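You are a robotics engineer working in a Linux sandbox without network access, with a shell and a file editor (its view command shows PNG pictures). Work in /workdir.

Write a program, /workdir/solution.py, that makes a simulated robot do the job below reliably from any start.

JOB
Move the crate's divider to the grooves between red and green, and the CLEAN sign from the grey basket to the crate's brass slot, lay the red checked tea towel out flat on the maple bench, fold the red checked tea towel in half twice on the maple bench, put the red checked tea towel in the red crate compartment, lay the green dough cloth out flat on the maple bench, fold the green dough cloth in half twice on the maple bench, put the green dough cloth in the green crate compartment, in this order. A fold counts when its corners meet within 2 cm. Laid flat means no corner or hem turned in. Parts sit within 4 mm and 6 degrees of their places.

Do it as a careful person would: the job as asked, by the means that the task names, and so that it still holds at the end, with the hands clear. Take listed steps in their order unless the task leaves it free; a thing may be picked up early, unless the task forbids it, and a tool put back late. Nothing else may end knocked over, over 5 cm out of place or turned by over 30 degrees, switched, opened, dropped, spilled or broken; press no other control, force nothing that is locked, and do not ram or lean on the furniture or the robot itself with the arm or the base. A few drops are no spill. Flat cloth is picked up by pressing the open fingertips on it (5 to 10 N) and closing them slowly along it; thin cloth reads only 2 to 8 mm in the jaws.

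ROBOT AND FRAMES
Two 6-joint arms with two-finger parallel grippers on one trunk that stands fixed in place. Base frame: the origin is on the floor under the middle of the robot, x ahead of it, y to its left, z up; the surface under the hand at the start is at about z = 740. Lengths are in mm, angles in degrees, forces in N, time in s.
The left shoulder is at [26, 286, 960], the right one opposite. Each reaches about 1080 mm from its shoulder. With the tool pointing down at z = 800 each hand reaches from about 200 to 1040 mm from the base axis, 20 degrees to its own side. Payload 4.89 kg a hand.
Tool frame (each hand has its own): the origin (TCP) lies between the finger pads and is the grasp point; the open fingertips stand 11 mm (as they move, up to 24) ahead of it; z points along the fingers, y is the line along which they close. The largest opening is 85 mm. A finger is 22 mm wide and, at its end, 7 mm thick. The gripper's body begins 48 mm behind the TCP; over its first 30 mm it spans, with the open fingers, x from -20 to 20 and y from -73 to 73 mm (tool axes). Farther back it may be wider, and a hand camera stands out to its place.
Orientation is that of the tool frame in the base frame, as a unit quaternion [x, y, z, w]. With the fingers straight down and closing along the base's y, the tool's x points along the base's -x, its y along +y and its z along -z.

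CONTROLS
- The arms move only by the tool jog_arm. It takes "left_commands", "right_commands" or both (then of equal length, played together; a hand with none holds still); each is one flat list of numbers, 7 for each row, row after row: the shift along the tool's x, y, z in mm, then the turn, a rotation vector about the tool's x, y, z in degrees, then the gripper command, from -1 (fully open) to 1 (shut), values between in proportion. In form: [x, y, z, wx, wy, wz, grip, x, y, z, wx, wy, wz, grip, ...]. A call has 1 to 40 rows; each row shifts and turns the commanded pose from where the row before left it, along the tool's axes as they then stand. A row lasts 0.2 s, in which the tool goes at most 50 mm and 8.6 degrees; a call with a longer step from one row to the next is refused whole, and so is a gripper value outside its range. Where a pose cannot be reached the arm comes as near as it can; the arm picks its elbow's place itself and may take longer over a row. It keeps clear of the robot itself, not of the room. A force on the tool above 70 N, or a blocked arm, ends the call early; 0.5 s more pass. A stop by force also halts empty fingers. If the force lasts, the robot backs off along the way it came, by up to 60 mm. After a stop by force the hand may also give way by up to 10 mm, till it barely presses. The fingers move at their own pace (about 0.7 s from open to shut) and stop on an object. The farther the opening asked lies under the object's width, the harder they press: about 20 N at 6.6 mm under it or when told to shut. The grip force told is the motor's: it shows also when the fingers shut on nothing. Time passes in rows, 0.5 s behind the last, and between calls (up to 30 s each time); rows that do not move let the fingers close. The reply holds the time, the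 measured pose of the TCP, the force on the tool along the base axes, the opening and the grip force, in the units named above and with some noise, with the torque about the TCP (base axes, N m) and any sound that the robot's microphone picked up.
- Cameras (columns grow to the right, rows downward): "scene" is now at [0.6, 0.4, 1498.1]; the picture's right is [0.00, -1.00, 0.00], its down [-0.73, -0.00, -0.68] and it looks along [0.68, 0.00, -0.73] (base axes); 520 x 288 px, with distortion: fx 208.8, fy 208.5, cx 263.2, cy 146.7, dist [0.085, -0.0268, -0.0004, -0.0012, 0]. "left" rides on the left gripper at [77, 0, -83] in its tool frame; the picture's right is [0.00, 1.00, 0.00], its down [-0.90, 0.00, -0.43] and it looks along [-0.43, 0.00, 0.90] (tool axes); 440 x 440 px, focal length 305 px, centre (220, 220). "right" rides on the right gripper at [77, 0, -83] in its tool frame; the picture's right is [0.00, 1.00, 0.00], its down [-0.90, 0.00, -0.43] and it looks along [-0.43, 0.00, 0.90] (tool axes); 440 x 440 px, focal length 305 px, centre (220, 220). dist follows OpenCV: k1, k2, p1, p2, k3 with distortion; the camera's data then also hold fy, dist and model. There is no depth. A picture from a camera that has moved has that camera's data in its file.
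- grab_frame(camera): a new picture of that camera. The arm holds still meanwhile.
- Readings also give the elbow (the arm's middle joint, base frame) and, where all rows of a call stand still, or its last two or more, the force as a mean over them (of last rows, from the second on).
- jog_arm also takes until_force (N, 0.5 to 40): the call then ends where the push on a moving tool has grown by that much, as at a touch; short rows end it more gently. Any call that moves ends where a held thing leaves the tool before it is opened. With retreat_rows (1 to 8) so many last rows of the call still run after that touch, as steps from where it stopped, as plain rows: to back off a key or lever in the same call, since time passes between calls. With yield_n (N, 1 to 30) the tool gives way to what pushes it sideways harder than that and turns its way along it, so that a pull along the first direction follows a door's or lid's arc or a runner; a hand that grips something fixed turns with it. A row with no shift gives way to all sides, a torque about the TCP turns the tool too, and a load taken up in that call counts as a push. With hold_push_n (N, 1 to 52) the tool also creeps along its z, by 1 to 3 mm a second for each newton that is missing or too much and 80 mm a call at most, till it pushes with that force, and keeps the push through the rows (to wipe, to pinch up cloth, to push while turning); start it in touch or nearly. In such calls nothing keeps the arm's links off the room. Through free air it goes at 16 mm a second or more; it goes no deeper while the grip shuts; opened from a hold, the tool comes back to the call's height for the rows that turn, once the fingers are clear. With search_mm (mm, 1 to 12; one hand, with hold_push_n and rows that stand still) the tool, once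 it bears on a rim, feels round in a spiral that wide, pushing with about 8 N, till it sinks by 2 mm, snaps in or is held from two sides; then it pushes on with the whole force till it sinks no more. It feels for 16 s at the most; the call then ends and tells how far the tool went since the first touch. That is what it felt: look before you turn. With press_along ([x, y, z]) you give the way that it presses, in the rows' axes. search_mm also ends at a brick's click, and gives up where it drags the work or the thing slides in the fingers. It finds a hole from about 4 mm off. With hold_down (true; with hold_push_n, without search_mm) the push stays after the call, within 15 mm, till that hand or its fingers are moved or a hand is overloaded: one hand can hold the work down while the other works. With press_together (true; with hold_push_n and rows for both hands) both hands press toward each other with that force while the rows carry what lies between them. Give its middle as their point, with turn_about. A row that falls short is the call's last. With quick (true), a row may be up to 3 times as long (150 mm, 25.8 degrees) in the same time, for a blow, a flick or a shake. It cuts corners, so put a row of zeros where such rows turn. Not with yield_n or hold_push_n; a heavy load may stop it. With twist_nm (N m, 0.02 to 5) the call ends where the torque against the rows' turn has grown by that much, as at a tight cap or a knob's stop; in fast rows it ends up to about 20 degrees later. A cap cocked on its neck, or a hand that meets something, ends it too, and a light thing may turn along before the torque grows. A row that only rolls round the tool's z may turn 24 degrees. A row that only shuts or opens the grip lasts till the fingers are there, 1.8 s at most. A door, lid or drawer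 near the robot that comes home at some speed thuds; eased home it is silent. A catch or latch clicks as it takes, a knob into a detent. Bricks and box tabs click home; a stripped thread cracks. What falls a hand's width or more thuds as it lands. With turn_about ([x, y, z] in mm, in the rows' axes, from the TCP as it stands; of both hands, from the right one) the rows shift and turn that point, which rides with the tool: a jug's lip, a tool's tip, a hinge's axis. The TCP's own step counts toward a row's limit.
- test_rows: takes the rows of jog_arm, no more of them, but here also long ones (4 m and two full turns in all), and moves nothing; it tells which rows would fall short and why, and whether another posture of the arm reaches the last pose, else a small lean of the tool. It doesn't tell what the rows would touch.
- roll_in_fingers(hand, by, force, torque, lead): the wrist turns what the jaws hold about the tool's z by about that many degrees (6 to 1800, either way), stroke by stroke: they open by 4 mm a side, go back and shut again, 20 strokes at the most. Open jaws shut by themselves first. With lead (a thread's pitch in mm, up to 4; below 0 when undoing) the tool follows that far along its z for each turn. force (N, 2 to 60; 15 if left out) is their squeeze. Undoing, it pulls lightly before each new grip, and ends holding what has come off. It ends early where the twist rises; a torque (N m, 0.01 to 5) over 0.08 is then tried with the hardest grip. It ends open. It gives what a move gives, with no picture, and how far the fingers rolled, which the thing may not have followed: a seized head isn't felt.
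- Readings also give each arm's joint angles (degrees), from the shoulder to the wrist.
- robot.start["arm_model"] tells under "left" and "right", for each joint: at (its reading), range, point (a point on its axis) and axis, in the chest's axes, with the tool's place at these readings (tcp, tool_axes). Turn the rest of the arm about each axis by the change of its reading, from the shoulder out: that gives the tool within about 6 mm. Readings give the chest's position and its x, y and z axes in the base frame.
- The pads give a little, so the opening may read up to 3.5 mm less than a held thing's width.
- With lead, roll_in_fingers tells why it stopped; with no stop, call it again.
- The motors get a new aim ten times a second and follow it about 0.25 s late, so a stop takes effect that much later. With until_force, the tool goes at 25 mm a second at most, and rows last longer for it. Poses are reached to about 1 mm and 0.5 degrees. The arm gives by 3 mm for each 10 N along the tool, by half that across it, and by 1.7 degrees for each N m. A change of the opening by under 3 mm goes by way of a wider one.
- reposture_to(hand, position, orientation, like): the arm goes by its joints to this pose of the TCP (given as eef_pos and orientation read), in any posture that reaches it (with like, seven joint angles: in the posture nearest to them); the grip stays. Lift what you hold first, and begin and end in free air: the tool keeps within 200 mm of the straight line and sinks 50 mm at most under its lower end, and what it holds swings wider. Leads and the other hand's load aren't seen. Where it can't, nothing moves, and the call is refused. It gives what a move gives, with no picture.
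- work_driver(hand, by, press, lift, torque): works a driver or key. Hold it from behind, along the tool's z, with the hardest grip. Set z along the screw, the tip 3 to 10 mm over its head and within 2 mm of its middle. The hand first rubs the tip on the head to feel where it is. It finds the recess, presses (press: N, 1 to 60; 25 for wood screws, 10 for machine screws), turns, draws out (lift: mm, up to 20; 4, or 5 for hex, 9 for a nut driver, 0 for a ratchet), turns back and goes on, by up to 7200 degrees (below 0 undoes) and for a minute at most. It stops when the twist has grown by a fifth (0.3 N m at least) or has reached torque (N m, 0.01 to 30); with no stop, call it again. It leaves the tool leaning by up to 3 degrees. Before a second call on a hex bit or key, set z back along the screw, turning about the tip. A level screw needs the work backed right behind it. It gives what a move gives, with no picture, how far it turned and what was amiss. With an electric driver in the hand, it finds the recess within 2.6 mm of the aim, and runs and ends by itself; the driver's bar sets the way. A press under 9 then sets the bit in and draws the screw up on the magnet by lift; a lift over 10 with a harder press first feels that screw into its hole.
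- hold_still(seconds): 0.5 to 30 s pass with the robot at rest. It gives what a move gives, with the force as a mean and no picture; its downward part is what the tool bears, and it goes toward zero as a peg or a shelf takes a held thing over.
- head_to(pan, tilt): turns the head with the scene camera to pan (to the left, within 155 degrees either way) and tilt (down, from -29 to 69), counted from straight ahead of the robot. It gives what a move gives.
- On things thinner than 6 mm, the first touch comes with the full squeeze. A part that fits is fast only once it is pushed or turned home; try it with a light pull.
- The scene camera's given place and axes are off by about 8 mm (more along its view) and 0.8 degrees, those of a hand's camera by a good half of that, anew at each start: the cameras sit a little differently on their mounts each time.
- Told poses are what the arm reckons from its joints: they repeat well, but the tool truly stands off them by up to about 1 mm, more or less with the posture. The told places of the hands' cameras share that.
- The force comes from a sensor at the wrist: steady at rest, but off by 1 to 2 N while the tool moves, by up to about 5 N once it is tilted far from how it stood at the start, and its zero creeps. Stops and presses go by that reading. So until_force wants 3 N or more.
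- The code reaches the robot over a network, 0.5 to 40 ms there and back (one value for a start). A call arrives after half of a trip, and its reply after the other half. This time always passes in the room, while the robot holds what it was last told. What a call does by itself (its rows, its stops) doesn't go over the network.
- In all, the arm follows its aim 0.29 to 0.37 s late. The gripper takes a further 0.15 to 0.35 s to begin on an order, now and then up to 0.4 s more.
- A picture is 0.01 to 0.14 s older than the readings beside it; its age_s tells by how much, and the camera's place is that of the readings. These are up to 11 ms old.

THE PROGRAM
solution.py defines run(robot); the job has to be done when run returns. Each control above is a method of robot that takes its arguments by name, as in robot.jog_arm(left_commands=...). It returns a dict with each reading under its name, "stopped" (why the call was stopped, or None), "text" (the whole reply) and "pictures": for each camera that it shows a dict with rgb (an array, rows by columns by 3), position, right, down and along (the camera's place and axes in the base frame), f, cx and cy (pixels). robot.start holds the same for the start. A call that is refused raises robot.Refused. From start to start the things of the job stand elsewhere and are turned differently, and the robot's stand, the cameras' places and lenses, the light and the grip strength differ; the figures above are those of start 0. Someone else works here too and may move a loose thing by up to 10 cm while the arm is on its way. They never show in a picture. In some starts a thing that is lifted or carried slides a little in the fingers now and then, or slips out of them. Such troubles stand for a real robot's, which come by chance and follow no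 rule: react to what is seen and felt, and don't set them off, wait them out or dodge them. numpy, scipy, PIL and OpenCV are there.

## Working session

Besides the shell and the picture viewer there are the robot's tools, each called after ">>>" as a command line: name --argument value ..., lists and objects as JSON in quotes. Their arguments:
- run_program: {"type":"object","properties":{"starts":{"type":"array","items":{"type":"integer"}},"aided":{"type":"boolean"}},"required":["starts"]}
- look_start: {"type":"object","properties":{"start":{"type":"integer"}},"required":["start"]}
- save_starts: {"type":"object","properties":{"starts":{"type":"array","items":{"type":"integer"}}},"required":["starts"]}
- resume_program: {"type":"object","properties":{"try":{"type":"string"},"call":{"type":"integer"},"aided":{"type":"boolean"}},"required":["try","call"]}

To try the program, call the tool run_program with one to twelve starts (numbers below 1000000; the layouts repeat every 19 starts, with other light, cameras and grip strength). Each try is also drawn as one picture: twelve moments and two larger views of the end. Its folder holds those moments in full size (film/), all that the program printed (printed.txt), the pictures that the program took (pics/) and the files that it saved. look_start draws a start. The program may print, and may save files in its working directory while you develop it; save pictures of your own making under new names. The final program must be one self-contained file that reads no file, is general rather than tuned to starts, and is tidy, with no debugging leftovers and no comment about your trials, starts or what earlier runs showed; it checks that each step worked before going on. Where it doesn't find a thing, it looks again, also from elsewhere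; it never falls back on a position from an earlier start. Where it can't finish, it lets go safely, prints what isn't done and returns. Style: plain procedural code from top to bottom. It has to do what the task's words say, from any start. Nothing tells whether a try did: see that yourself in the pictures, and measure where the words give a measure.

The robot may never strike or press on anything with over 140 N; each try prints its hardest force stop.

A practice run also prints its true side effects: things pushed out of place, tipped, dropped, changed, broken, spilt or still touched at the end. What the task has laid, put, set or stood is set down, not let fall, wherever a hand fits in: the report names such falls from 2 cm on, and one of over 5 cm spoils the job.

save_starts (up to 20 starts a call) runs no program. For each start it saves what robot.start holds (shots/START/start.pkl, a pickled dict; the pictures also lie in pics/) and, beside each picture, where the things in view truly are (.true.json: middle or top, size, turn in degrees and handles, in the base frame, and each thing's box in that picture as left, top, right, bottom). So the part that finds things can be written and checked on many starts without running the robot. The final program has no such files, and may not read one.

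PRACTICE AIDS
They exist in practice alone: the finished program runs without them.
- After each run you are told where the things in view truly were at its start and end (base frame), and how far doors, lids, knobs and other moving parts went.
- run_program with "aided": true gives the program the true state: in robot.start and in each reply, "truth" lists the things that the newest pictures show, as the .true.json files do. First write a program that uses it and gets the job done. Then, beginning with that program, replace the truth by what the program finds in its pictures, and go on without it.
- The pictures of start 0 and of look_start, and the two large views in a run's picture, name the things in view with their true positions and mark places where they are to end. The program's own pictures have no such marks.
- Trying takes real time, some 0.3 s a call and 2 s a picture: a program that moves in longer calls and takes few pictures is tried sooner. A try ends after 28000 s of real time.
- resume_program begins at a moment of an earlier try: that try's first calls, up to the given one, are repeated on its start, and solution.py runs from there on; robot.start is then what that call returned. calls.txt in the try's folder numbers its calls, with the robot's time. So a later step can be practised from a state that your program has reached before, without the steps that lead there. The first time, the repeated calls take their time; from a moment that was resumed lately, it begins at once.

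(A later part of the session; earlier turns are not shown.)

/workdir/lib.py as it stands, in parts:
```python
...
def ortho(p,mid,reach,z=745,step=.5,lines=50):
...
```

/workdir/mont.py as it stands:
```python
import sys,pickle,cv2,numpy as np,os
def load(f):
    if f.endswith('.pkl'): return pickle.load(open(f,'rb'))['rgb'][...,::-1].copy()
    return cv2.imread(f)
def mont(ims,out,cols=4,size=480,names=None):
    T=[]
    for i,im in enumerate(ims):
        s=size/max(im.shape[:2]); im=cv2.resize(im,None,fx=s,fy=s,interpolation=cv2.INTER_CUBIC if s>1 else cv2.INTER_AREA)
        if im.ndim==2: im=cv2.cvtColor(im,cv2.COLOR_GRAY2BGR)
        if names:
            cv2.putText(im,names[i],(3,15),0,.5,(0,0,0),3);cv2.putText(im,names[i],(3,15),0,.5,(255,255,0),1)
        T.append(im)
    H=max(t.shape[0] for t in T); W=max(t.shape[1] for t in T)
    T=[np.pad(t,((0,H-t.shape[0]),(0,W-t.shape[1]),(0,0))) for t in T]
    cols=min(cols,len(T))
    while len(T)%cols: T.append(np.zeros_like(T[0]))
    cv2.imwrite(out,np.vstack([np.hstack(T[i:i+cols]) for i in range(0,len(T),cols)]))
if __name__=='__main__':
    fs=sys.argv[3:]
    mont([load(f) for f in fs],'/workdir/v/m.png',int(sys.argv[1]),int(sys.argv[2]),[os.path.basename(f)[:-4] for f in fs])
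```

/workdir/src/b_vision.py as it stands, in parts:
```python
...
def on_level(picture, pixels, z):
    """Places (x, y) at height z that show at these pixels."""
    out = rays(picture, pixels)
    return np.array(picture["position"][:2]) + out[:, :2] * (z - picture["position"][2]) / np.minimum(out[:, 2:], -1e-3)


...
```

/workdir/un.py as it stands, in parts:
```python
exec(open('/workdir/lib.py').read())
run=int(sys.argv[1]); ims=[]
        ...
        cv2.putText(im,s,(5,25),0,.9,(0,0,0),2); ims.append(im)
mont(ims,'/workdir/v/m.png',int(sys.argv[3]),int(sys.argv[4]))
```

>>> run_program --starts '[306,312,314,316,318,320,322,324,329,330,334,340]'

```text
start 306: the program ran to its end; ended at 658 s after 266 calls; force stops 0; side effects: none; picture: runs/061_start306/film.png
truly, at the start (base frame, mm): linen crate middle [693.0, -387.0, 765.0], turned -163.0 degrees; crate divider middle [741.0, -547.0, 779.0], turned -163.0 degrees; clean sign middle [432.0, 245.0, 781.0], turned -87.0 degrees; red checked tea towel middle [713.0, 262.0, 759.0], its own corners [[805.0, 376.0, 746.0], [609.0, 366.0, 768.0], [649.0, 149.0, 747.0], [806.0, 160.0, 749.0]], 32% lying open; maple bench top [810.0, -10.0, 740.0], turned 90.0 degrees; red crate compartment top [722.0, -481.0, 746.0], turned -163.0 degrees; green dough cloth middle [541.0, 252.0, 758.0], its own corners [[613.0, 339.0, 767.0], [441.0, 341.0, 753.0], [455.0, 148.0, 745.0], [640.0, 162.0, 745.0]], 46% lying open; green crate compartment top [665.0, -291.0, 746.0], turned -163.0 degrees; grey wash basket middle [625.0, 256.0, 767.0], turned -87.0 degrees
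truly, at the end (base frame, mm): linen crate middle [697.0, -387.0, 765.0], turned -162.0 degrees; crate divider middle [694.0, -381.0, 779.0], turned -162.0 degrees; clean sign middle [636.0, -202.0, 781.0], turned -162.0 degrees; red checked tea towel middle [728.0, -491.0, 751.0], its own corners [[646.0, -583.0, 747.0], [652.0, -582.0, 754.0], [649.0, -585.0, 752.0], [648.0, -584.0, 750.0]], 27% lying open; maple bench top [810.0, -10.0, 740.0], turned 90.0 degrees; red crate compartment top [728.0, -481.0, 746.0], turned -162.0 degrees; green dough cloth middle [670.0, -303.0, 752.0], its own corners [[618.0, -386.0, 752.0], [637.0, -380.0, 747.0], [626.0, -384.0, 748.0], [626.0, -382.0, 750.0]], 27% lying open; green crate compartment top [666.0, -293.0, 746.0], turned -162.0 degrees; grey wash basket middle [625.0, 256.0, 767.0], turned -87.0 degrees

start 312: the program ran to its end; ended at 551 s after 226 calls; force stops 0; side effects: none; picture: runs/061_start312/film.png
truly, at the start (base frame, mm): linen crate middle [578.0, -307.0, 765.0], turned 105.0 degrees; crate divider middle [416.0, -349.0, 779.0], turned 105.0 degrees; clean sign middle [376.0, 369.0, 781.0], turned -93.0 degrees; red checked tea towel middle [657.0, 354.0, 759.0], its own corners [[762.0, 457.0, 746.0], [566.0, 470.0, 768.0], [581.0, 250.0, 747.0], [739.0, 243.0, 749.0]], 32% lying open; maple bench top [760.0, 90.0, 740.0], turned 90.0 degrees; red crate compartment top [482.0, -332.0, 746.0], turned 105.0 degrees; green dough cloth middle [486.0, 364.0, 758.0], its own corners [[567.0, 443.0, 766.0], [396.0, 464.0, 753.0], [388.0, 270.0, 745.0], [574.0, 264.0, 745.0]], 46% lying open; green crate compartment top [674.0, -282.0, 746.0], turned 105.0 degrees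; grey wash basket middle [569.0, 359.0, 767.0], turned -93.0 degrees
truly, at the end (base frame, mm): linen crate middle [577.0, -310.0, 765.0], turned 105.0 degrees; crate divider middle [583.0, -307.0, 779.0], turned 105.0 degrees; clean sign middle [765.0, -261.0, 781.0], turned 104.0 degrees; red checked tea towel middle [492.0, -324.0, 751.0], its own corners [[577.0, -416.0, 747.0], [572.0, -406.0, 753.0], [576.0, -413.0, 752.0], [575.0, -415.0, 750.0]], 26% lying open; maple bench top [760.0, 90.0, 740.0], turned 90.0 degrees; red crate compartment top [481.0, -334.0, 746.0], turned 105.0 degrees; green dough cloth middle [671.0, -280.0, 752.0], its own corners [[746.0, -333.0, 754.0], [733.0, -335.0, 747.0], [744.0, -340.0, 749.0], [748.0, -338.0, 749.0]], 28% lying open; green crate compartment top [673.0, -285.0, 746.0], turned 105.0 degrees; grey wash basket middle [566.0, 359.0, 767.0], turned -92.0 degrees

start 314: the program ran to its end; ended at 1024 s after 379 calls; force stops 0; side effects: none; picture: runs/061_start314/film.png
truly, at the start (base frame, mm): linen crate middle [685.0, -289.0, 765.0], turned 82.0 degrees; crate divider middle [519.0, -266.0, 779.0], turned 82.0 degrees; clean sign middle [431.0, 454.0, 781.0], turned -96.0 degrees; red checked tea towel middle [710.0, 423.0, 759.0], its own corners [[820.0, 520.0, 746.0], [626.0, 544.0, 768.0], [628.0, 323.0, 747.0], [785.0, 307.0, 749.0]], 32% lying open; maple bench top [810.0, 140.0, 740.0], turned 90.0 degrees; red crate compartment top [587.0, -275.0, 746.0], turned 82.0 degrees; green dough cloth middle [539.0, 443.0, 758.0], its own corners [[623.0, 516.0, 769.0], [456.0, 548.0, 753.0], [437.0, 355.0, 745.0], [622.0, 337.0, 745.0]], 47% lying open; green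 crate compartment top [783.0, -303.0, 746.0], turned 82.0 degrees; grey wash basket middle [623.0, 433.0, 767.0], turned -96.0 degrees
truly, at the end (base frame, mm): linen crate middle [685.0, -291.0, 765.0], turned 82.0 degrees; crate divider middle [692.0, -290.0, 779.0], turned 82.0 degrees; clean sign middle [877.0, -319.0, 781.0], turned 82.0 degrees; red checked tea towel middle [601.0, -283.0, 751.0], its own corners [[649.0, -396.0, 747.0], [648.0, -391.0, 754.0], [653.0, -396.0, 749.0], [651.0, -396.0, 748.0]], 27% lying open; maple bench top [810.0, 140.0, 740.0], turned 90.0 degrees; red crate compartment top [587.0, -277.0, 746.0], turned 82.0 degrees; green dough cloth middle [786.0, -305.0, 751.0], its own corners [[837.0, -385.0, 747.0], [833.0, -384.0, 751.0], [835.0, -383.0, 752.0], [821.0, -361.0, 764.0]], 27% lying open; green crate compartment top [783.0, -305.0, 746.0], turned 82.0 degrees; grey wash basket middle [622.0, 433.0, 767.0], turned -96.0 degrees

start 316: the program ran to its end; ended at 1167 s after 415 calls; force stops 0; side effects: none; picture: runs/061_start316/film.png
truly, at the start (base frame, mm): linen crate middle [649.0, -293.0, 765.0], turned 174.0 degrees; crate divider middle [631.0, -459.0, 779.0], turned 174.0 degrees; clean sign middle [339.0, 385.0, 781.0], turned -89.0 degrees; red checked tea towel middle [620.0, 389.0, 759.0], its own corners [[717.0, 498.0, 746.0], [522.0, 498.0, 768.0], [551.0, 280.0, 747.0], [709.0, 283.0, 749.0]], 32% lying open; maple bench top [710.0, 90.0, 740.0], turned 90.0 degrees; red crate compartment top [639.0, -391.0, 746.0], turned 174.0 degrees; green dough cloth middle [448.0, 388.0, 758.0], its own corners [[524.0, 471.0, 767.0], [353.0, 481.0, 753.0], [357.0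, 287.0, 745.0], [543.0, 293.0, 745.0]], 46% lying open; green crate compartment top [659.0, -194.0, 746.0], turned 174.0 degrees; grey wash basket middle [532.0, 388.0, 767.0], turned -89.0 degrees
truly, at the end (base frame, mm): linen crate middle [647.0, -296.0, 765.0], turned 172.0 degrees; crate divider middle [647.0, -290.0, 779.0], turned 172.0 degrees; clean sign middle [673.0, -103.0, 781.0], turned 172.0 degrees; red checked tea towel middle [636.0, -380.0, 751.0], its own corners [[749.0, -331.0, 751.0], [742.0, -340.0, 769.0], [745.0, -333.0, 763.0], [718.0, -340.0, 752.0]], 26% lying open; maple bench top [710.0, 90.0, 740.0], turned 90.0 degrees; red crate compartment top [633.0, -394.0, 746.0], turned 172.0 degrees; green dough cloth middle [658.0, -194.0, 752.0], its own corners [[737.0, -145.0, 752.0], [733.0, -146.0, 747.0], [740.0, -146.0, 749.0], [733.0, -142.0, 751.0]], 27% lying open; green crate compartment top [660.0, -198.0, 746.0], turned 172.0 degrees; grey wash basket middle [533.0, 387.0, 767.0], turned -90.0 degrees

start 318: the program ran to its end; ended at 649 s after 286 calls; force stops 0; side effects: none; picture: runs/061_start318/film.png
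truly, at the start (base frame, mm): linen crate middle [710.0, -444.0, 765.0], turned 124.0 degrees; crate divider middle [572.0, -538.0, 779.0], turned 124.0 degrees; clean sign middle [434.0, 292.0, 781.0], turned -84.0 degrees; red checked tea towel middle [714.0, 320.0, 759.0], its own corners [[801.0, 438.0, 746.0], [606.0, 421.0, 768.0], [654.0, 205.0, 747.0], [811.0, 223.0, 749.0]], 33% lying open; maple bench top [810.0, -10.0, 740.0], turned 90.0 degrees; red crate compartment top [629.0, -499.0, 746.0], turned 124.0 degrees; green dough cloth middle [542.0, 304.0, 758.0], its own corners [[610.0, 394.0, 767.0], [439.0, 389.0, 753.0], [460.0, 196.0, 745.0], [645.0, 218.0, 745.0]], 46% lying open; green crate compartment top [792.0, -388.0, 746.0], turned 124.0 degrees; grey wash basket middle [626.0, 311.0, 767.0], turned -84.0 degrees
truly, at the end (base frame, mm): linen crate middle [674.0, -452.0, 765.0], turned 114.0 degrees; crate divider middle [680.0, -448.0, 779.0], turned 114.0 degrees; clean sign middle [853.0, -374.0, 781.0], turned 114.0 degrees; red checked tea towel middle [597.0, -486.0, 751.0], its own corners [[694.0, -564.0, 747.0], [686.0, -560.0, 754.0], [692.0, -564.0, 753.0], [695.0, -564.0, 750.0]], 27% lying open; maple bench top [810.0, -10.0, 740.0], turned 90.0 degrees; red crate compartment top [584.0, -492.0, 746.0], turned 114.0 degrees; green dough cloth middle [768.0, -412.0, 751.0], its own corners [[852.0, -458.0, 755.0], [848.0, -456.0, 747.0], [848.0, -456.0, 749.0], [850.0, -452.0, 749.0]], 27% lying open; green crate compartment top [765.0, -412.0, 746.0], turned 114.0 degrees; grey wash basket middle [626.0, 310.0, 767.0], turned -84.0 degrees

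start 320: the program ran to its end; ended at 982 s after 333 calls; force stops 0; side effects: none; picture: runs/061_start320/film.png
truly, at the start (base frame, mm): linen crate middle [502.0, -292.0, 765.0], turned -90.0 degrees; crate divider middle [670.0, -292.0, 779.0], turned -90.0 degrees; clean sign middle [331.0, 221.0, 781.0], turned -84.0 degrees; red checked tea towel middle [610.0, 250.0, 759.0], its own corners [[698.0, 368.0, 746.0], [502.0, 350.0, 768.0], [551.0, 135.0, 747.0], [708.0, 153.0, 749.0]], 32% lying open; maple bench top [710.0, -10.0, 740.0], turned 90.0 degrees; red crate compartment top [601.0, -292.0, 746.0], turned -90.0 degrees; green dough cloth middle [439.0, 233.0, 758.0], its own corners [[508.0, 323.0, 767.0], [336.0, 318.0, 753.0], [358.0, 125.0, 745.0], [542.0, 147.0, 745.0]], 47% lying open; green crate compartment top [403.0, -292.0, 746.0], turned -90.0 degrees; grey wash basket middle [523.0, 241.0, 767.0], turned -84.0 degrees
truly, at the end (base frame, mm): linen crate middle [584.0, -443.0, 765.0], turned -91.0 degrees; crate divider middle [577.0, -444.0, 779.0], turned -91.0 degrees; clean sign middle [389.0, -440.0, 781.0], turned -91.0 degrees; red checked tea towel middle [575.0, -9.0, 742.0], its own corners [[426.0, -227.0, 741.0], [702.0, -192.0, 754.0], [722.0, 195.0, 742.0], [424.0, 194.0, 742.0]], 98% lying open; maple bench top [710.0, -10.0, 740.0], turned 90.0 degrees; red crate compartment top [682.0, -445.0, 746.0], turned -91.0 degrees; green dough cloth middle [472.0, 380.0, 757.0], its own corners [[565.0, 468.0, 745.0], [376.0, 475.0, 753.0], [378.0, 279.0, 745.0], [576.0, 285.0, 745.0]], 50% lying open; green crate compartment top [484.0, -441.0, 746.0], turned -91.0 degrees; grey wash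 basket middle [554.0, 379.0, 767.0], turned -90.0 degrees
Stopped, since the tea towel does not lie flat. Not done: folding and stowing the tea towel, folding and stowing the dough cloth, sliding the crate and the basket back.

start 322: the program ran to its end; ended at 1024 s after 404 calls; force stops 0; side effects: none; picture: runs/061_start322/film.png
truly, at the start (base frame, mm): linen crate middle [765.0, -360.0, 765.0], turned -51.0 degrees; crate divider middle [896.0, -255.0, 779.0], turned -51.0 degrees; clean sign middle [489.0, 286.0, 781.0], turned -88.0 degrees; red checked tea towel middle [770.0, 296.0, 759.0], its own corners [[865.0, 408.0, 746.0], [669.0, 403.0, 768.0], [703.0, 185.0, 747.0], [861.0, 192.0, 749.0]], 32% lying open; maple bench top [860.0, 40.0, 740.0], turned 90.0 degrees; red crate compartment top [842.0, -298.0, 746.0], turned -51.0 degrees; green dough cloth middle [598.0, 291.0, 758.0], its own corners [[672.0, 376.0, 766.0], [500.0, 382.0, 753.0], [509.0, 189.0, 745.0], [694.0, 198.0, 745.0]], 46% lying open; green crate compartment top [687.0, -422.0, 746.0], turned -51.0 degrees; grey wash basket middle [681.0, 293.0, 767.0], turned -88.0 degrees
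truly, at the end (base frame, mm): linen crate middle [763.0, -360.0, 765.0], turned -53.0 degrees; crate divider middle [758.0, -364.0, 779.0], turned -53.0 degrees; clean sign middle [608.0, -479.0, 781.0], turned -53.0 degrees; red checked tea towel middle [844.0, -291.0, 752.0], its own corners [[957.0, -334.0, 753.0], [947.0, -339.0, 747.0], [954.0, -342.0, 747.0], [959.0, -339.0, 752.0]], 27% lying open; maple bench top [860.0, 40.0, 740.0], turned 90.0 degrees; red crate compartment top [841.0, -300.0, 746.0], turned -53.0 degrees; green dough cloth middle [691.0, -412.0, 751.0], its own corners [[784.0, -434.0, 754.0], [780.0, -430.0, 747.0], [781.0, -432.0, 749.0], [781.0, -428.0, 749.0]], 28% lying open; green crate compartment top [684.0, -420.0, 746.0], turned -53.0 degrees

start 324: the program ran to its end; ended at 600 s after 242 calls; force stops 0; side effects: none; picture: runs/061_start324/film.png
truly, at the start (base frame, mm): linen crate middle [664.0, -253.0, 765.0], turned -59.0 degrees; crate divider middle [808.0, -167.0, 779.0], turned -59.0 degrees; clean sign middle [430.0, 476.0, 781.0], turned -89.0 degrees; red checked tea towel middle [711.0, 479.0, 759.0], its own corners [[809.0, 588.0, 746.0], [613.0, 588.0, 768.0], [642.0, 370.0, 747.0], [799.0, 373.0, 749.0]], 32% lying open; maple bench top [810.0, 190.0, 740.0], turned 90.0 degrees; red crate compartment top [748.0, -203.0, 746.0], turned -59.0 degrees; green dough cloth middle [539.0, 478.0, 758.0], its own corners [[616.0, 561.0, 767.0], [444.0, 572.0, 753.0], [448.0, 378.0, 745.0], [633.0, 383.0, 745.0]], 47% lying open; green crate compartment top [578.0, -304.0, 746.0], turned -59.0 degrees; grey wash basket middle [623.0, 478.0, 767.0], turned -89.0 degrees
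truly, at the end (base frame, mm): linen crate middle [661.0, -253.0, 765.0], turned -61.0 degrees; crate divider middle [656.0, -258.0, 779.0], turned -61.0 degrees; clean sign middle [491.0, -349.0, 781.0], turned -61.0 degrees; red checked tea towel middle [750.0, -201.0, 750.0], its own corners [[861.0, -264.0, 753.0], [858.0, -262.0, 748.0], [852.0, -259.0, 747.0], [854.0, -255.0, 754.0]], 27% lying open; maple bench top [810.0, 190.0, 740.0], turned 90.0 degrees; red crate compartment top [747.0, -205.0, 746.0], turned -61.0 degrees; green dough cloth middle [580.0, -295.0, 751.0], its own corners [[668.0, -330.0, 755.0], [667.0, -323.0, 747.0], [669.0, -326.0, 749.0], [665.0, -321.0, 750.0]], 28% lying open; green crate compartment top [574.0, -302.0, 746.0], turned -61.0 degrees; grey wash basket middle [622.0, 476.0, 767.0], turned -90.0 degrees

start 329: the program ran to its end; ended at 833 s after 230 calls; force stops 15, the hardest at 96 N; side effects: none; picture: runs/061_start329/film.png
truly, at the start (base frame, mm): linen crate middle [594.0, -353.0, 765.0], turned 48.0 degrees; crate divider middle [470.0, -240.0, 779.0], turned 48.0 degrees; clean sign middle [336.0, 366.0, 781.0], turned -89.0 degrees; red checked tea towel middle [617.0, 372.0, 759.0], its own corners [[713.0, 483.0, 746.0], [518.0, 481.0, 768.0], [549.0, 262.0, 747.0], [707.0, 267.0, 749.0]], 32% lying open; maple bench top [710.0, 90.0, 740.0], turned 90.0 degrees; red crate compartment top [521.0, -287.0, 746.0], turned 48.0 degrees; green dough cloth middle [445.0, 369.0, 758.0], its own corners [[519.0, 453.0, 768.0], [349.0, 462.0, 753.0], [355.0, 268.0, 745.0], [540.0, 275.0, 745.0]], 46% lying open; green crate compartment top [668.0, -420.0, 746.0], turned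 48.0 degrees; grey wash basket middle [529.0, 370.0, 767.0], turned -89.0 degrees
truly, at the end (base frame, mm): linen crate middle [573.0, -437.0, 765.0], turned 89.0 degrees; crate divider middle [580.0, -435.0, 779.0], turned 89.0 degrees; clean sign middle [768.0, -440.0, 781.0], turned 89.0 degrees; red checked tea towel middle [569.0, 6.0, 759.0], its own corners [[615.0, -23.0, 746.0], [673.0, 56.0, 748.0], [472.0, 191.0, 750.0], [502.0, -86.0, 759.0]], 39% lying open; maple bench top [710.0, 90.0, 740.0], turned 90.0 degrees; red crate compartment top [475.0, -435.0, 746.0], turned 89.0 degrees; green dough cloth middle [567.0, 133.0, 757.0], its own corners [[643.0, -6.0, 745.0], [591.0, 243.0, 745.0], [553.0, 231.0, 781.0], [461.0, 73.0, 746.0]], 39% lying open; green crate compartment top [673.0, -439.0, 746.0], turned 89.0 degrees
Stopped, since the tea towel does not lie flat. Not done: folding and stowing the tea towel, folding and stowing the dough cloth, sliding the crate and the basket back.

start 330: the program ran to its end; ended at 1176 s after 407 calls; force stops 0; side effects: none; picture: runs/061_start330/film.png
truly, at the start (base frame, mm): linen crate middle [923.0, -213.0, 765.0], turned 121.0 degrees; crate divider middle [780.0, -300.0, 779.0], turned 121.0 degrees; clean sign middle [485.0, 515.0, 781.0], turned -100.0 degrees; red checked tea towel middle [762.0, 464.0, 759.0], its own corners [[879.0, 553.0, 746.0], [687.0, 591.0, 768.0], [672.0, 371.0, 747.0], [828.0, 343.0, 749.0]], 33% lying open; maple bench top [860.0, 140.0, 740.0], turned 90.0 degrees; red crate compartment top [839.0, -264.0, 746.0], turned 121.0 degrees; green dough cloth middle [593.0, 497.0, 758.0], its own corners [[684.0, 564.0, 766.0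], [517.0, 607.0, 753.0], [484.0, 416.0, 745.0], [667.0, 385.0, 745.0]], 46% lying open; green crate compartment top [1008.0, -162.0, 746.0], turned 121.0 degrees; grey wash basket middle [675.0, 480.0, 767.0], turned -100.0 degrees
truly, at the end (base frame, mm): linen crate middle [921.0, -215.0, 765.0], turned 120.0 degrees; crate divider middle [926.0, -211.0, 779.0], turned 120.0 degrees; clean sign middle [1089.0, -118.0, 781.0], turned 120.0 degrees; red checked tea towel middle [844.0, -258.0, 751.0], its own corners [[957.0, -321.0, 754.0], [949.0, -325.0, 747.0], [947.0, -319.0, 747.0], [941.0, -322.0, 754.0]], 27% lying open; maple bench top [860.0, 140.0, 740.0], turned 90.0 degrees; red crate compartment top [835.0, -265.0, 746.0], turned 120.0 degrees; green dough cloth middle [1005.0, -166.0, 750.0], its own corners [[1098.0, -189.0, 751.0], [1097.0, -193.0, 751.0], [1091.0, -194.0, 753.0], [1090.0, -180.0, 747.0]], 28% lying open; green crate compartment top [1007.0, -165.0, 746.0], turned 120.0 degrees

start 334: the program ran to its end; ended at 538 s after 233 calls; force stops 0; side effects: none; picture: runs/061_start334/film.png
truly, at the start (base frame, mm): linen crate middle [943.0, -299.0, 765.0], turned -144.0 degrees; crate divider middle [1042.0, -434.0, 779.0], turned -144.0 degrees; clean sign middle [434.0, 453.0, 781.0], turned -100.0 degrees; red checked tea towel middle [710.0, 403.0, 759.0], its own corners [[827.0, 493.0, 746.0], [634.0, 530.0, 768.0], [622.0, 309.0, 747.0], [777.0, 283.0, 749.0]], 33% lying open; maple bench top [810.0, 90.0, 740.0], turned 90.0 degrees; red crate compartment top [1001.0, -379.0, 746.0], turned -144.0 degrees; green dough cloth middle [541.0, 435.0, 758.0], its own corners [[632.0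, 502.0, 766.0], [465.0, 545.0, 753.0], [433.0, 353.0, 745.0], [616.0, 324.0, 745.0]], 46% lying open; green crate compartment top [884.0, -219.0, 746.0], turned -144.0 degrees; grey wash basket middle [623.0, 419.0, 767.0], turned -100.0 degrees
truly, at the end (base frame, mm): linen crate middle [943.0, -300.0, 765.0], turned -144.0 degrees; crate divider middle [938.0, -295.0, 779.0], turned -144.0 degrees; clean sign middle [829.0, -142.0, 781.0], turned -144.0 degrees; red checked tea towel middle [1007.0, -390.0, 751.0], its own corners [[957.0, -503.0, 747.0], [956.0, -495.0, 755.0], [953.0, -501.0, 753.0], [954.0, -504.0, 751.0]], 27% lying open; maple bench top [810.0, 90.0, 740.0], turned 90.0 degrees; red crate compartment top [1001.0, -380.0, 746.0], turned -144.0 degrees; green dough cloth middle [890.0, -228.0, 751.0], its own corners [[865.0, -318.0, 755.0], [870.0, -315.0, 747.0], [866.0, -317.0, 749.0], [871.0, -316.0, 749.0]], 28% lying open; green crate compartment top [885.0, -219.0, 746.0], turned -144.0 degrees; grey wash basket middle [623.0, 418.0, 767.0], turned -100.0 degrees
truly, parts that move: second window handle turns from 0 (shut) to 90 (open) degrees: 0 at the start, 0 to 0 on the way, 0 at the end

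start 340: the program ran to its end; ended at 572 s after 240 calls; force stops 0; side effects: none; picture: runs/061_start340/film.png
truly, at the start (base frame, mm): linen crate middle [724.0, -281.0, 765.0], turned 57.0 degrees; crate divider middle [583.0, -190.0, 779.0], turned 57.0 degrees; clean sign middle [426.0, 359.0, 781.0], turned -93.0 degrees; red checked tea towel middle [707.0, 343.0, 759.0], its own corners [[812.0, 446.0, 746.0], [617.0, 459.0, 768.0], [630.0, 239.0, 747.0], [788.0, 232.0, 749.0]], 32% lying open; maple bench top [810.0, 90.0, 740.0], turned 90.0 degrees; red crate compartment top [641.0, -227.0, 746.0], turned 57.0 degrees; green dough cloth middle [535.0, 354.0, 758.0], its own corners [[617.0, 432.0, 766.0], [447.0, 454.0, 753.0], [438.0, 260.0, 745.0], [623.0, 253.0, 745.0]], 46% lying open; green crate compartment top [808.0, -335.0, 746.0], turned 57.0 degrees; grey wash basket middle [619.0, 348.0, 767.0], turned -93.0 degrees
truly, at the end (base frame, mm): linen crate middle [722.0, -281.0, 765.0], turned 57.0 degrees; crate divider middle [728.0, -283.0, 779.0], turned 57.0 degrees; clean sign middle [886.0, -387.0, 781.0], turned 57.0 degrees; red checked tea towel middle [652.0, -231.0, 751.0], its own corners [[655.0, -356.0, 747.0], [650.0, -347.0, 757.0], [654.0, -355.0, 751.0], [652.0, -353.0, 750.0]], 27% lying open; maple bench top [810.0, 90.0, 740.0], turned 90.0 degrees; red crate compartment top [640.0, -227.0, 746.0], turned 57.0 degrees; green dough cloth middle [809.0, -335.0, 752.0], its own corners [[811.0, -426.0, 753.0], [824.0, -425.0, 747.0], [821.0, -430.0, 749.0], [817.0, -422.0, 750.0]], 28% lying open; green crate compartment top [806.0, -335.0, 746.0], turned 57.0 degrees; grey wash basket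 middle [616.0, 347.0, 767.0], turned -92.0 degrees
```

```bash
cd /workdir; ls runs/060_start306 runs/060_start306/pics | head -30; head -c 600 runs/060_start306/calls.txt
```

```text
ls: cannot access 'runs/060_start306': No such file or directory
ls: cannot access 'runs/060_start306/pics': No such file or directory
head: cannot open 'runs/060_start306/calls.txt' for reading: No such file or directory
```

```bash
cd /workdir; ls -d runs/06*; ls runs/061_start320/pics | tr '\n' ' ' | sed 's/\.png//g; s/[0-9]*_[a-z]*\.json //g' | cut -c1-1500; echo; ls runs/061_start320/pics | tail -3; cat runs/061_start320/pics/$(ls runs/061_start320/pics | grep json | tail -1); sed -n 100,104p runs/061_start320/calls.txt | cut -c1-250
```

```text
runs/061_start306
runs/061_start312
runs/061_start314
runs/061_start316
runs/061_start318
runs/061_start320
runs/061_start322
runs/061_start324
runs/061_start329
runs/061_start330
runs/061_start334
runs/061_start340
000_left 000_right 000_scene 002_scene 004_right 005_left 008_right 009_left 011_right 012_left 015_right 016_left 025_right 027_right 035_right 056_left 059_right 069_right 080_right 090_left 094_left 107_right 109_right 123_right 125_right 127_right 129_right 140_right 143_right 154_right 156_right 158_right 160_right 171_right 182_right 184_right 186_right 188_right 199_right 209_right 211_right 213_right 215_right 226_right 236_right 238_right 240_right 242_right 252_right 262_right 264_right 267_right 269_right 279_right 289_right 291_right 293_right 295_right 305_right 307_right 317_right 319_right 321_right 323_right 333_right 343_right 345_right 347_right 349_right 359_right 361_right 371_right 373_right 375_right 377_right 

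375_right.png
377_right.json
377_right.png
{"position": [600.3, -51.9, 1337.0], "right": [0.4755, 0.8762, 0.0784], "down": [0.856, -0.4813, 0.1886], "along": [0.203, -0.0226, -0.9789], "f": 304.7, "cx": 220.0, "cy": 220.0, "age_s": 0.032}100 215.7 s jog_arm
101 215.7 s grab_frame
102 218.5 s jog_arm
103 218.5 s grab_frame
104 222.3 s jog_arm
```

```bash
cd /workdir; cat un.py; cat > uv.py <<'EOF'
# uv.py RUN start from to cols size : cloth views of an unaided run (last of each see), seen from above
exec(open('/workdir/lib.py').read())
run=int(sys.argv[1]); cols,size=int(sys.argv[2]),int(sys.argv[3]); ims=[]
for spec in sys.argv[4:]:
  s,a,b=(list(map(int,spec.split(',')))+[0,999])[:3]
  fs=sorted(glob.glob('runs/%03d_start%d/pics/*_right.png'%(run,s))); N=lambda f:int(f.split('/')[-1][:3])
  ps=[dict(json.load(open(f[:-3]+'json')),n=N(f),file=f) for f in fs]
  for p in ps: p['position']=np.array(p['position']); p['m']=on_level(p,[(220,165)],740)[0]
  ps=[p for p in ps if p['n']>60 and abs(p['m'][1])<230 and p['position'][2]>1080]
  for p,q in zip(ps,ps[1:]+[None]):
    if (q and q['n']-p['n']<=3) or not a<=p['n']<=b: continue
    p['rgb']=cv2.imread(p['file'])[...,::-1].copy(); r=290 if p['position'][2]>1190 else 210
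    im,_=ortho(p,p['m']-(55,0),r,744,2*r/size,0); cv2.putText(im,'%d #%d'%(s,p['n']),(3,14),0,.5,(255,0,0),1); ims.append(im)
mont(ims,'/workdir/v/m.png',cols,size)
EOF
python3 uv.py 61 8 220 320,0,270 329,0,170 316
```

```text
exec(open('/workdir/lib.py').read())
run=int(sys.argv[1]); ims=[]
for s in sys.argv[2].split(','):
    fs=sorted(glob.glob('/workdir/runs/%03d_start%s/p*.pkl'%(run,s))); ix=[i for i,f in enumerate(fs) if 'scene' in f and i>12][:2]
    if len(ix)>1 and ix[1]-ix[0]>1: ix=ix[:1]
    for i in [ix[0]-1,ix[0],ix[-1],ix[-1]+1]:
        p=P(fs[i]); im=marked(p,1,3 if 'scene' in fs[i] else 1)
        if 'scene' in fs[i]: im=im[0:640,470:1110]
        cv2.putText(im,s,(5,25),0,.9,(0,0,0),2); ims.append(im)
mont(ims,'/workdir/v/m.png',int(sys.argv[3]),int(sys.argv[4]))
```

View /workdir/v/m.png

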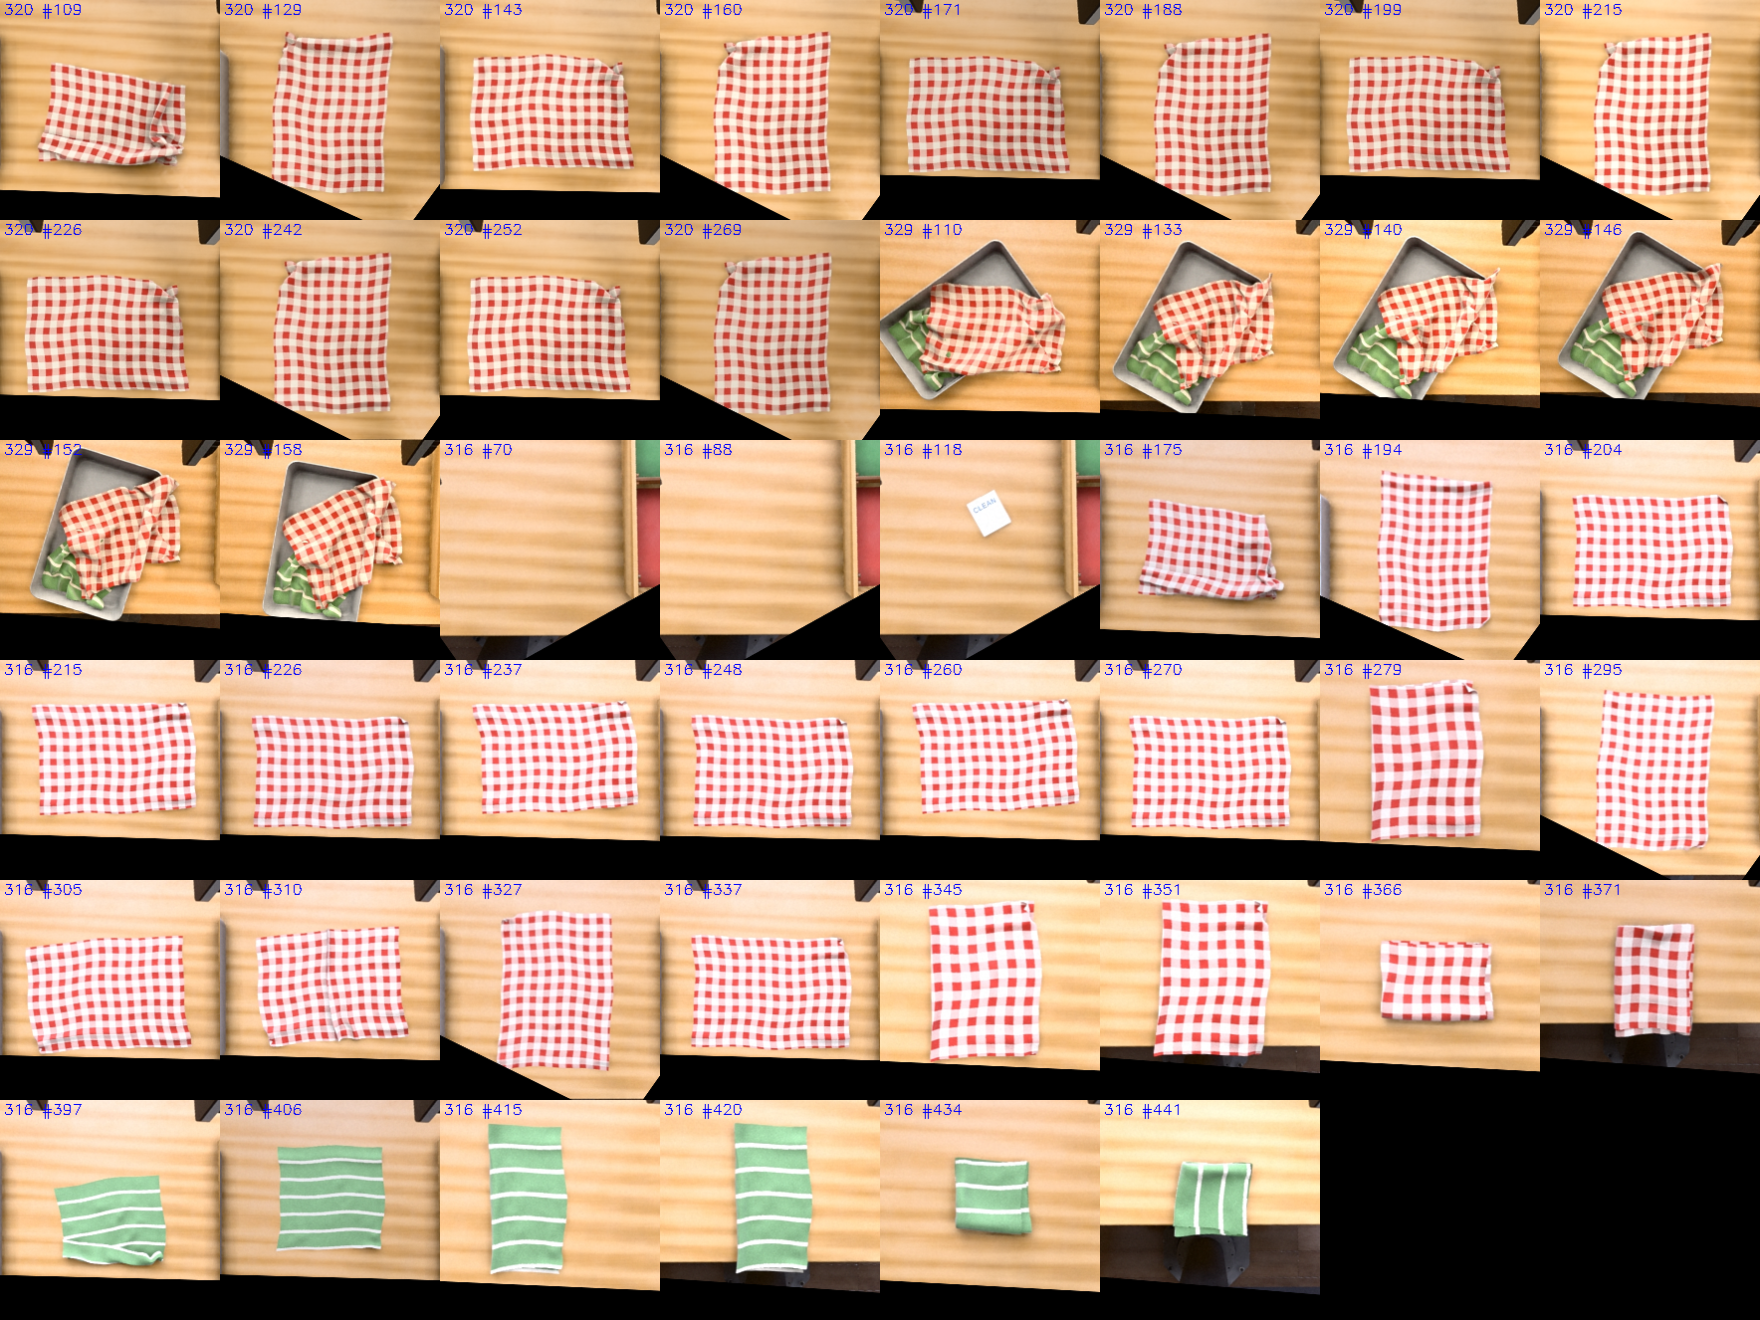

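```bash
cd /workdir; python3 uv.py 61 10 190 314,60 322,60 330,60; cp v/m.png v/m1.png; python3 fv.py tea "[0]" 6 250 59,114,117,118,119,120,121,123,125,127,129,131
```

```text
Traceback (most recent call last):
  File "/workdir/uv.py", line 14, in <module>
    mont(ims,'/workdir/v/m.png',cols,size)
    ~~~~^^^^^^^^^^^^^^^^^^^^^^^^^^^^^^^^^^
  File "/workdir/mont.py", line 13, in mont
    H=max(t.shape[0] for t in T); W=max(t.shape[1] for t in T)
ValueError: max() iterable argument is empty
```

View /workdir/v/m1.png

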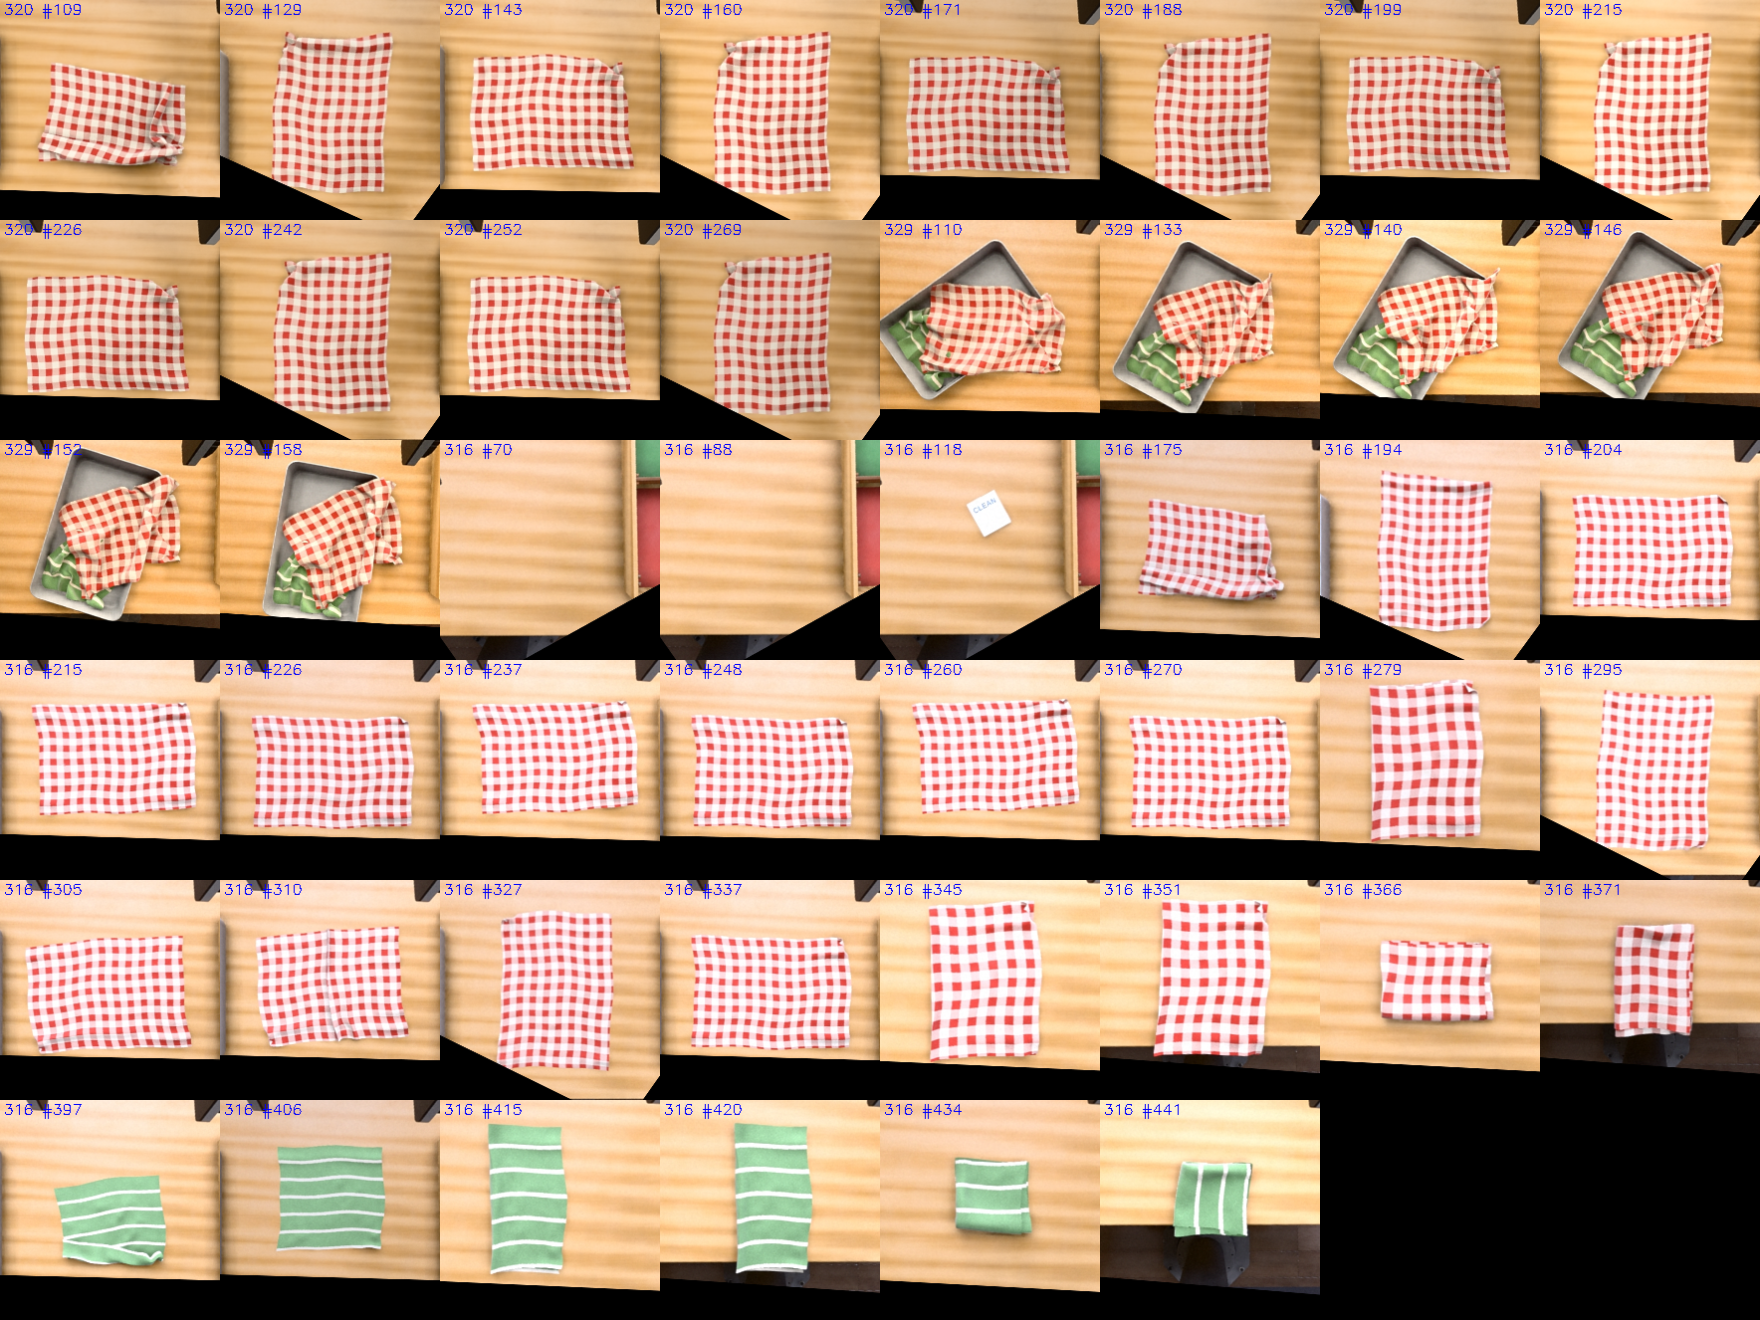

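View /workdir/v/m.png

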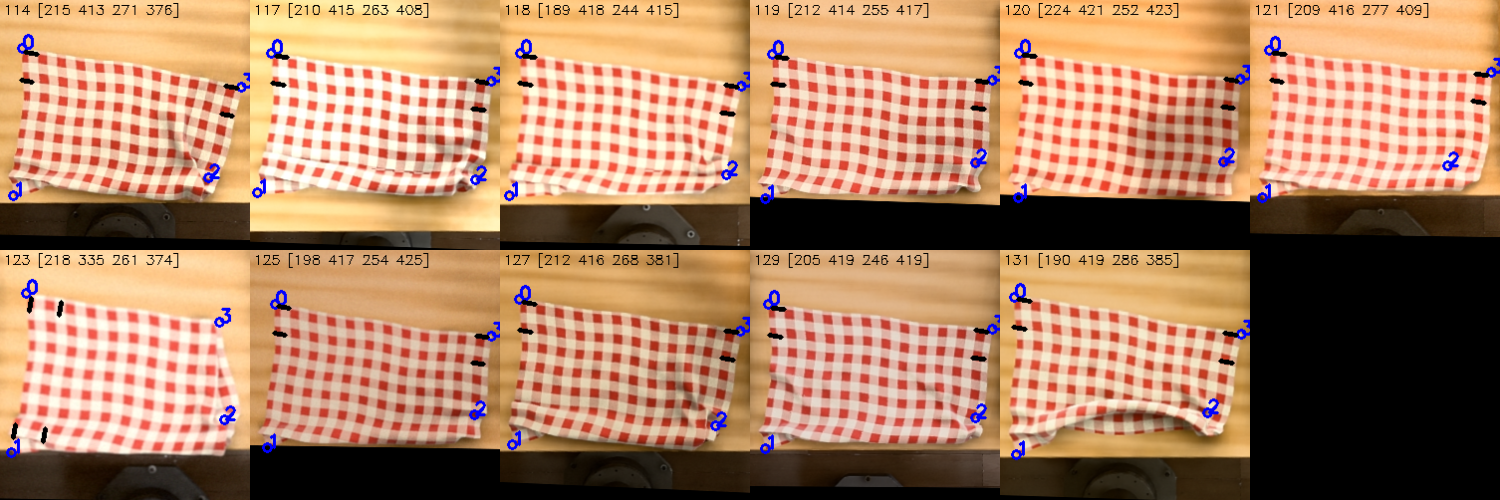

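```bash
cd /workdir; python3 uv.py 61 11 170 314,85,999 322,85,999 330,85,999 && echo ok
```

```text
ok
```

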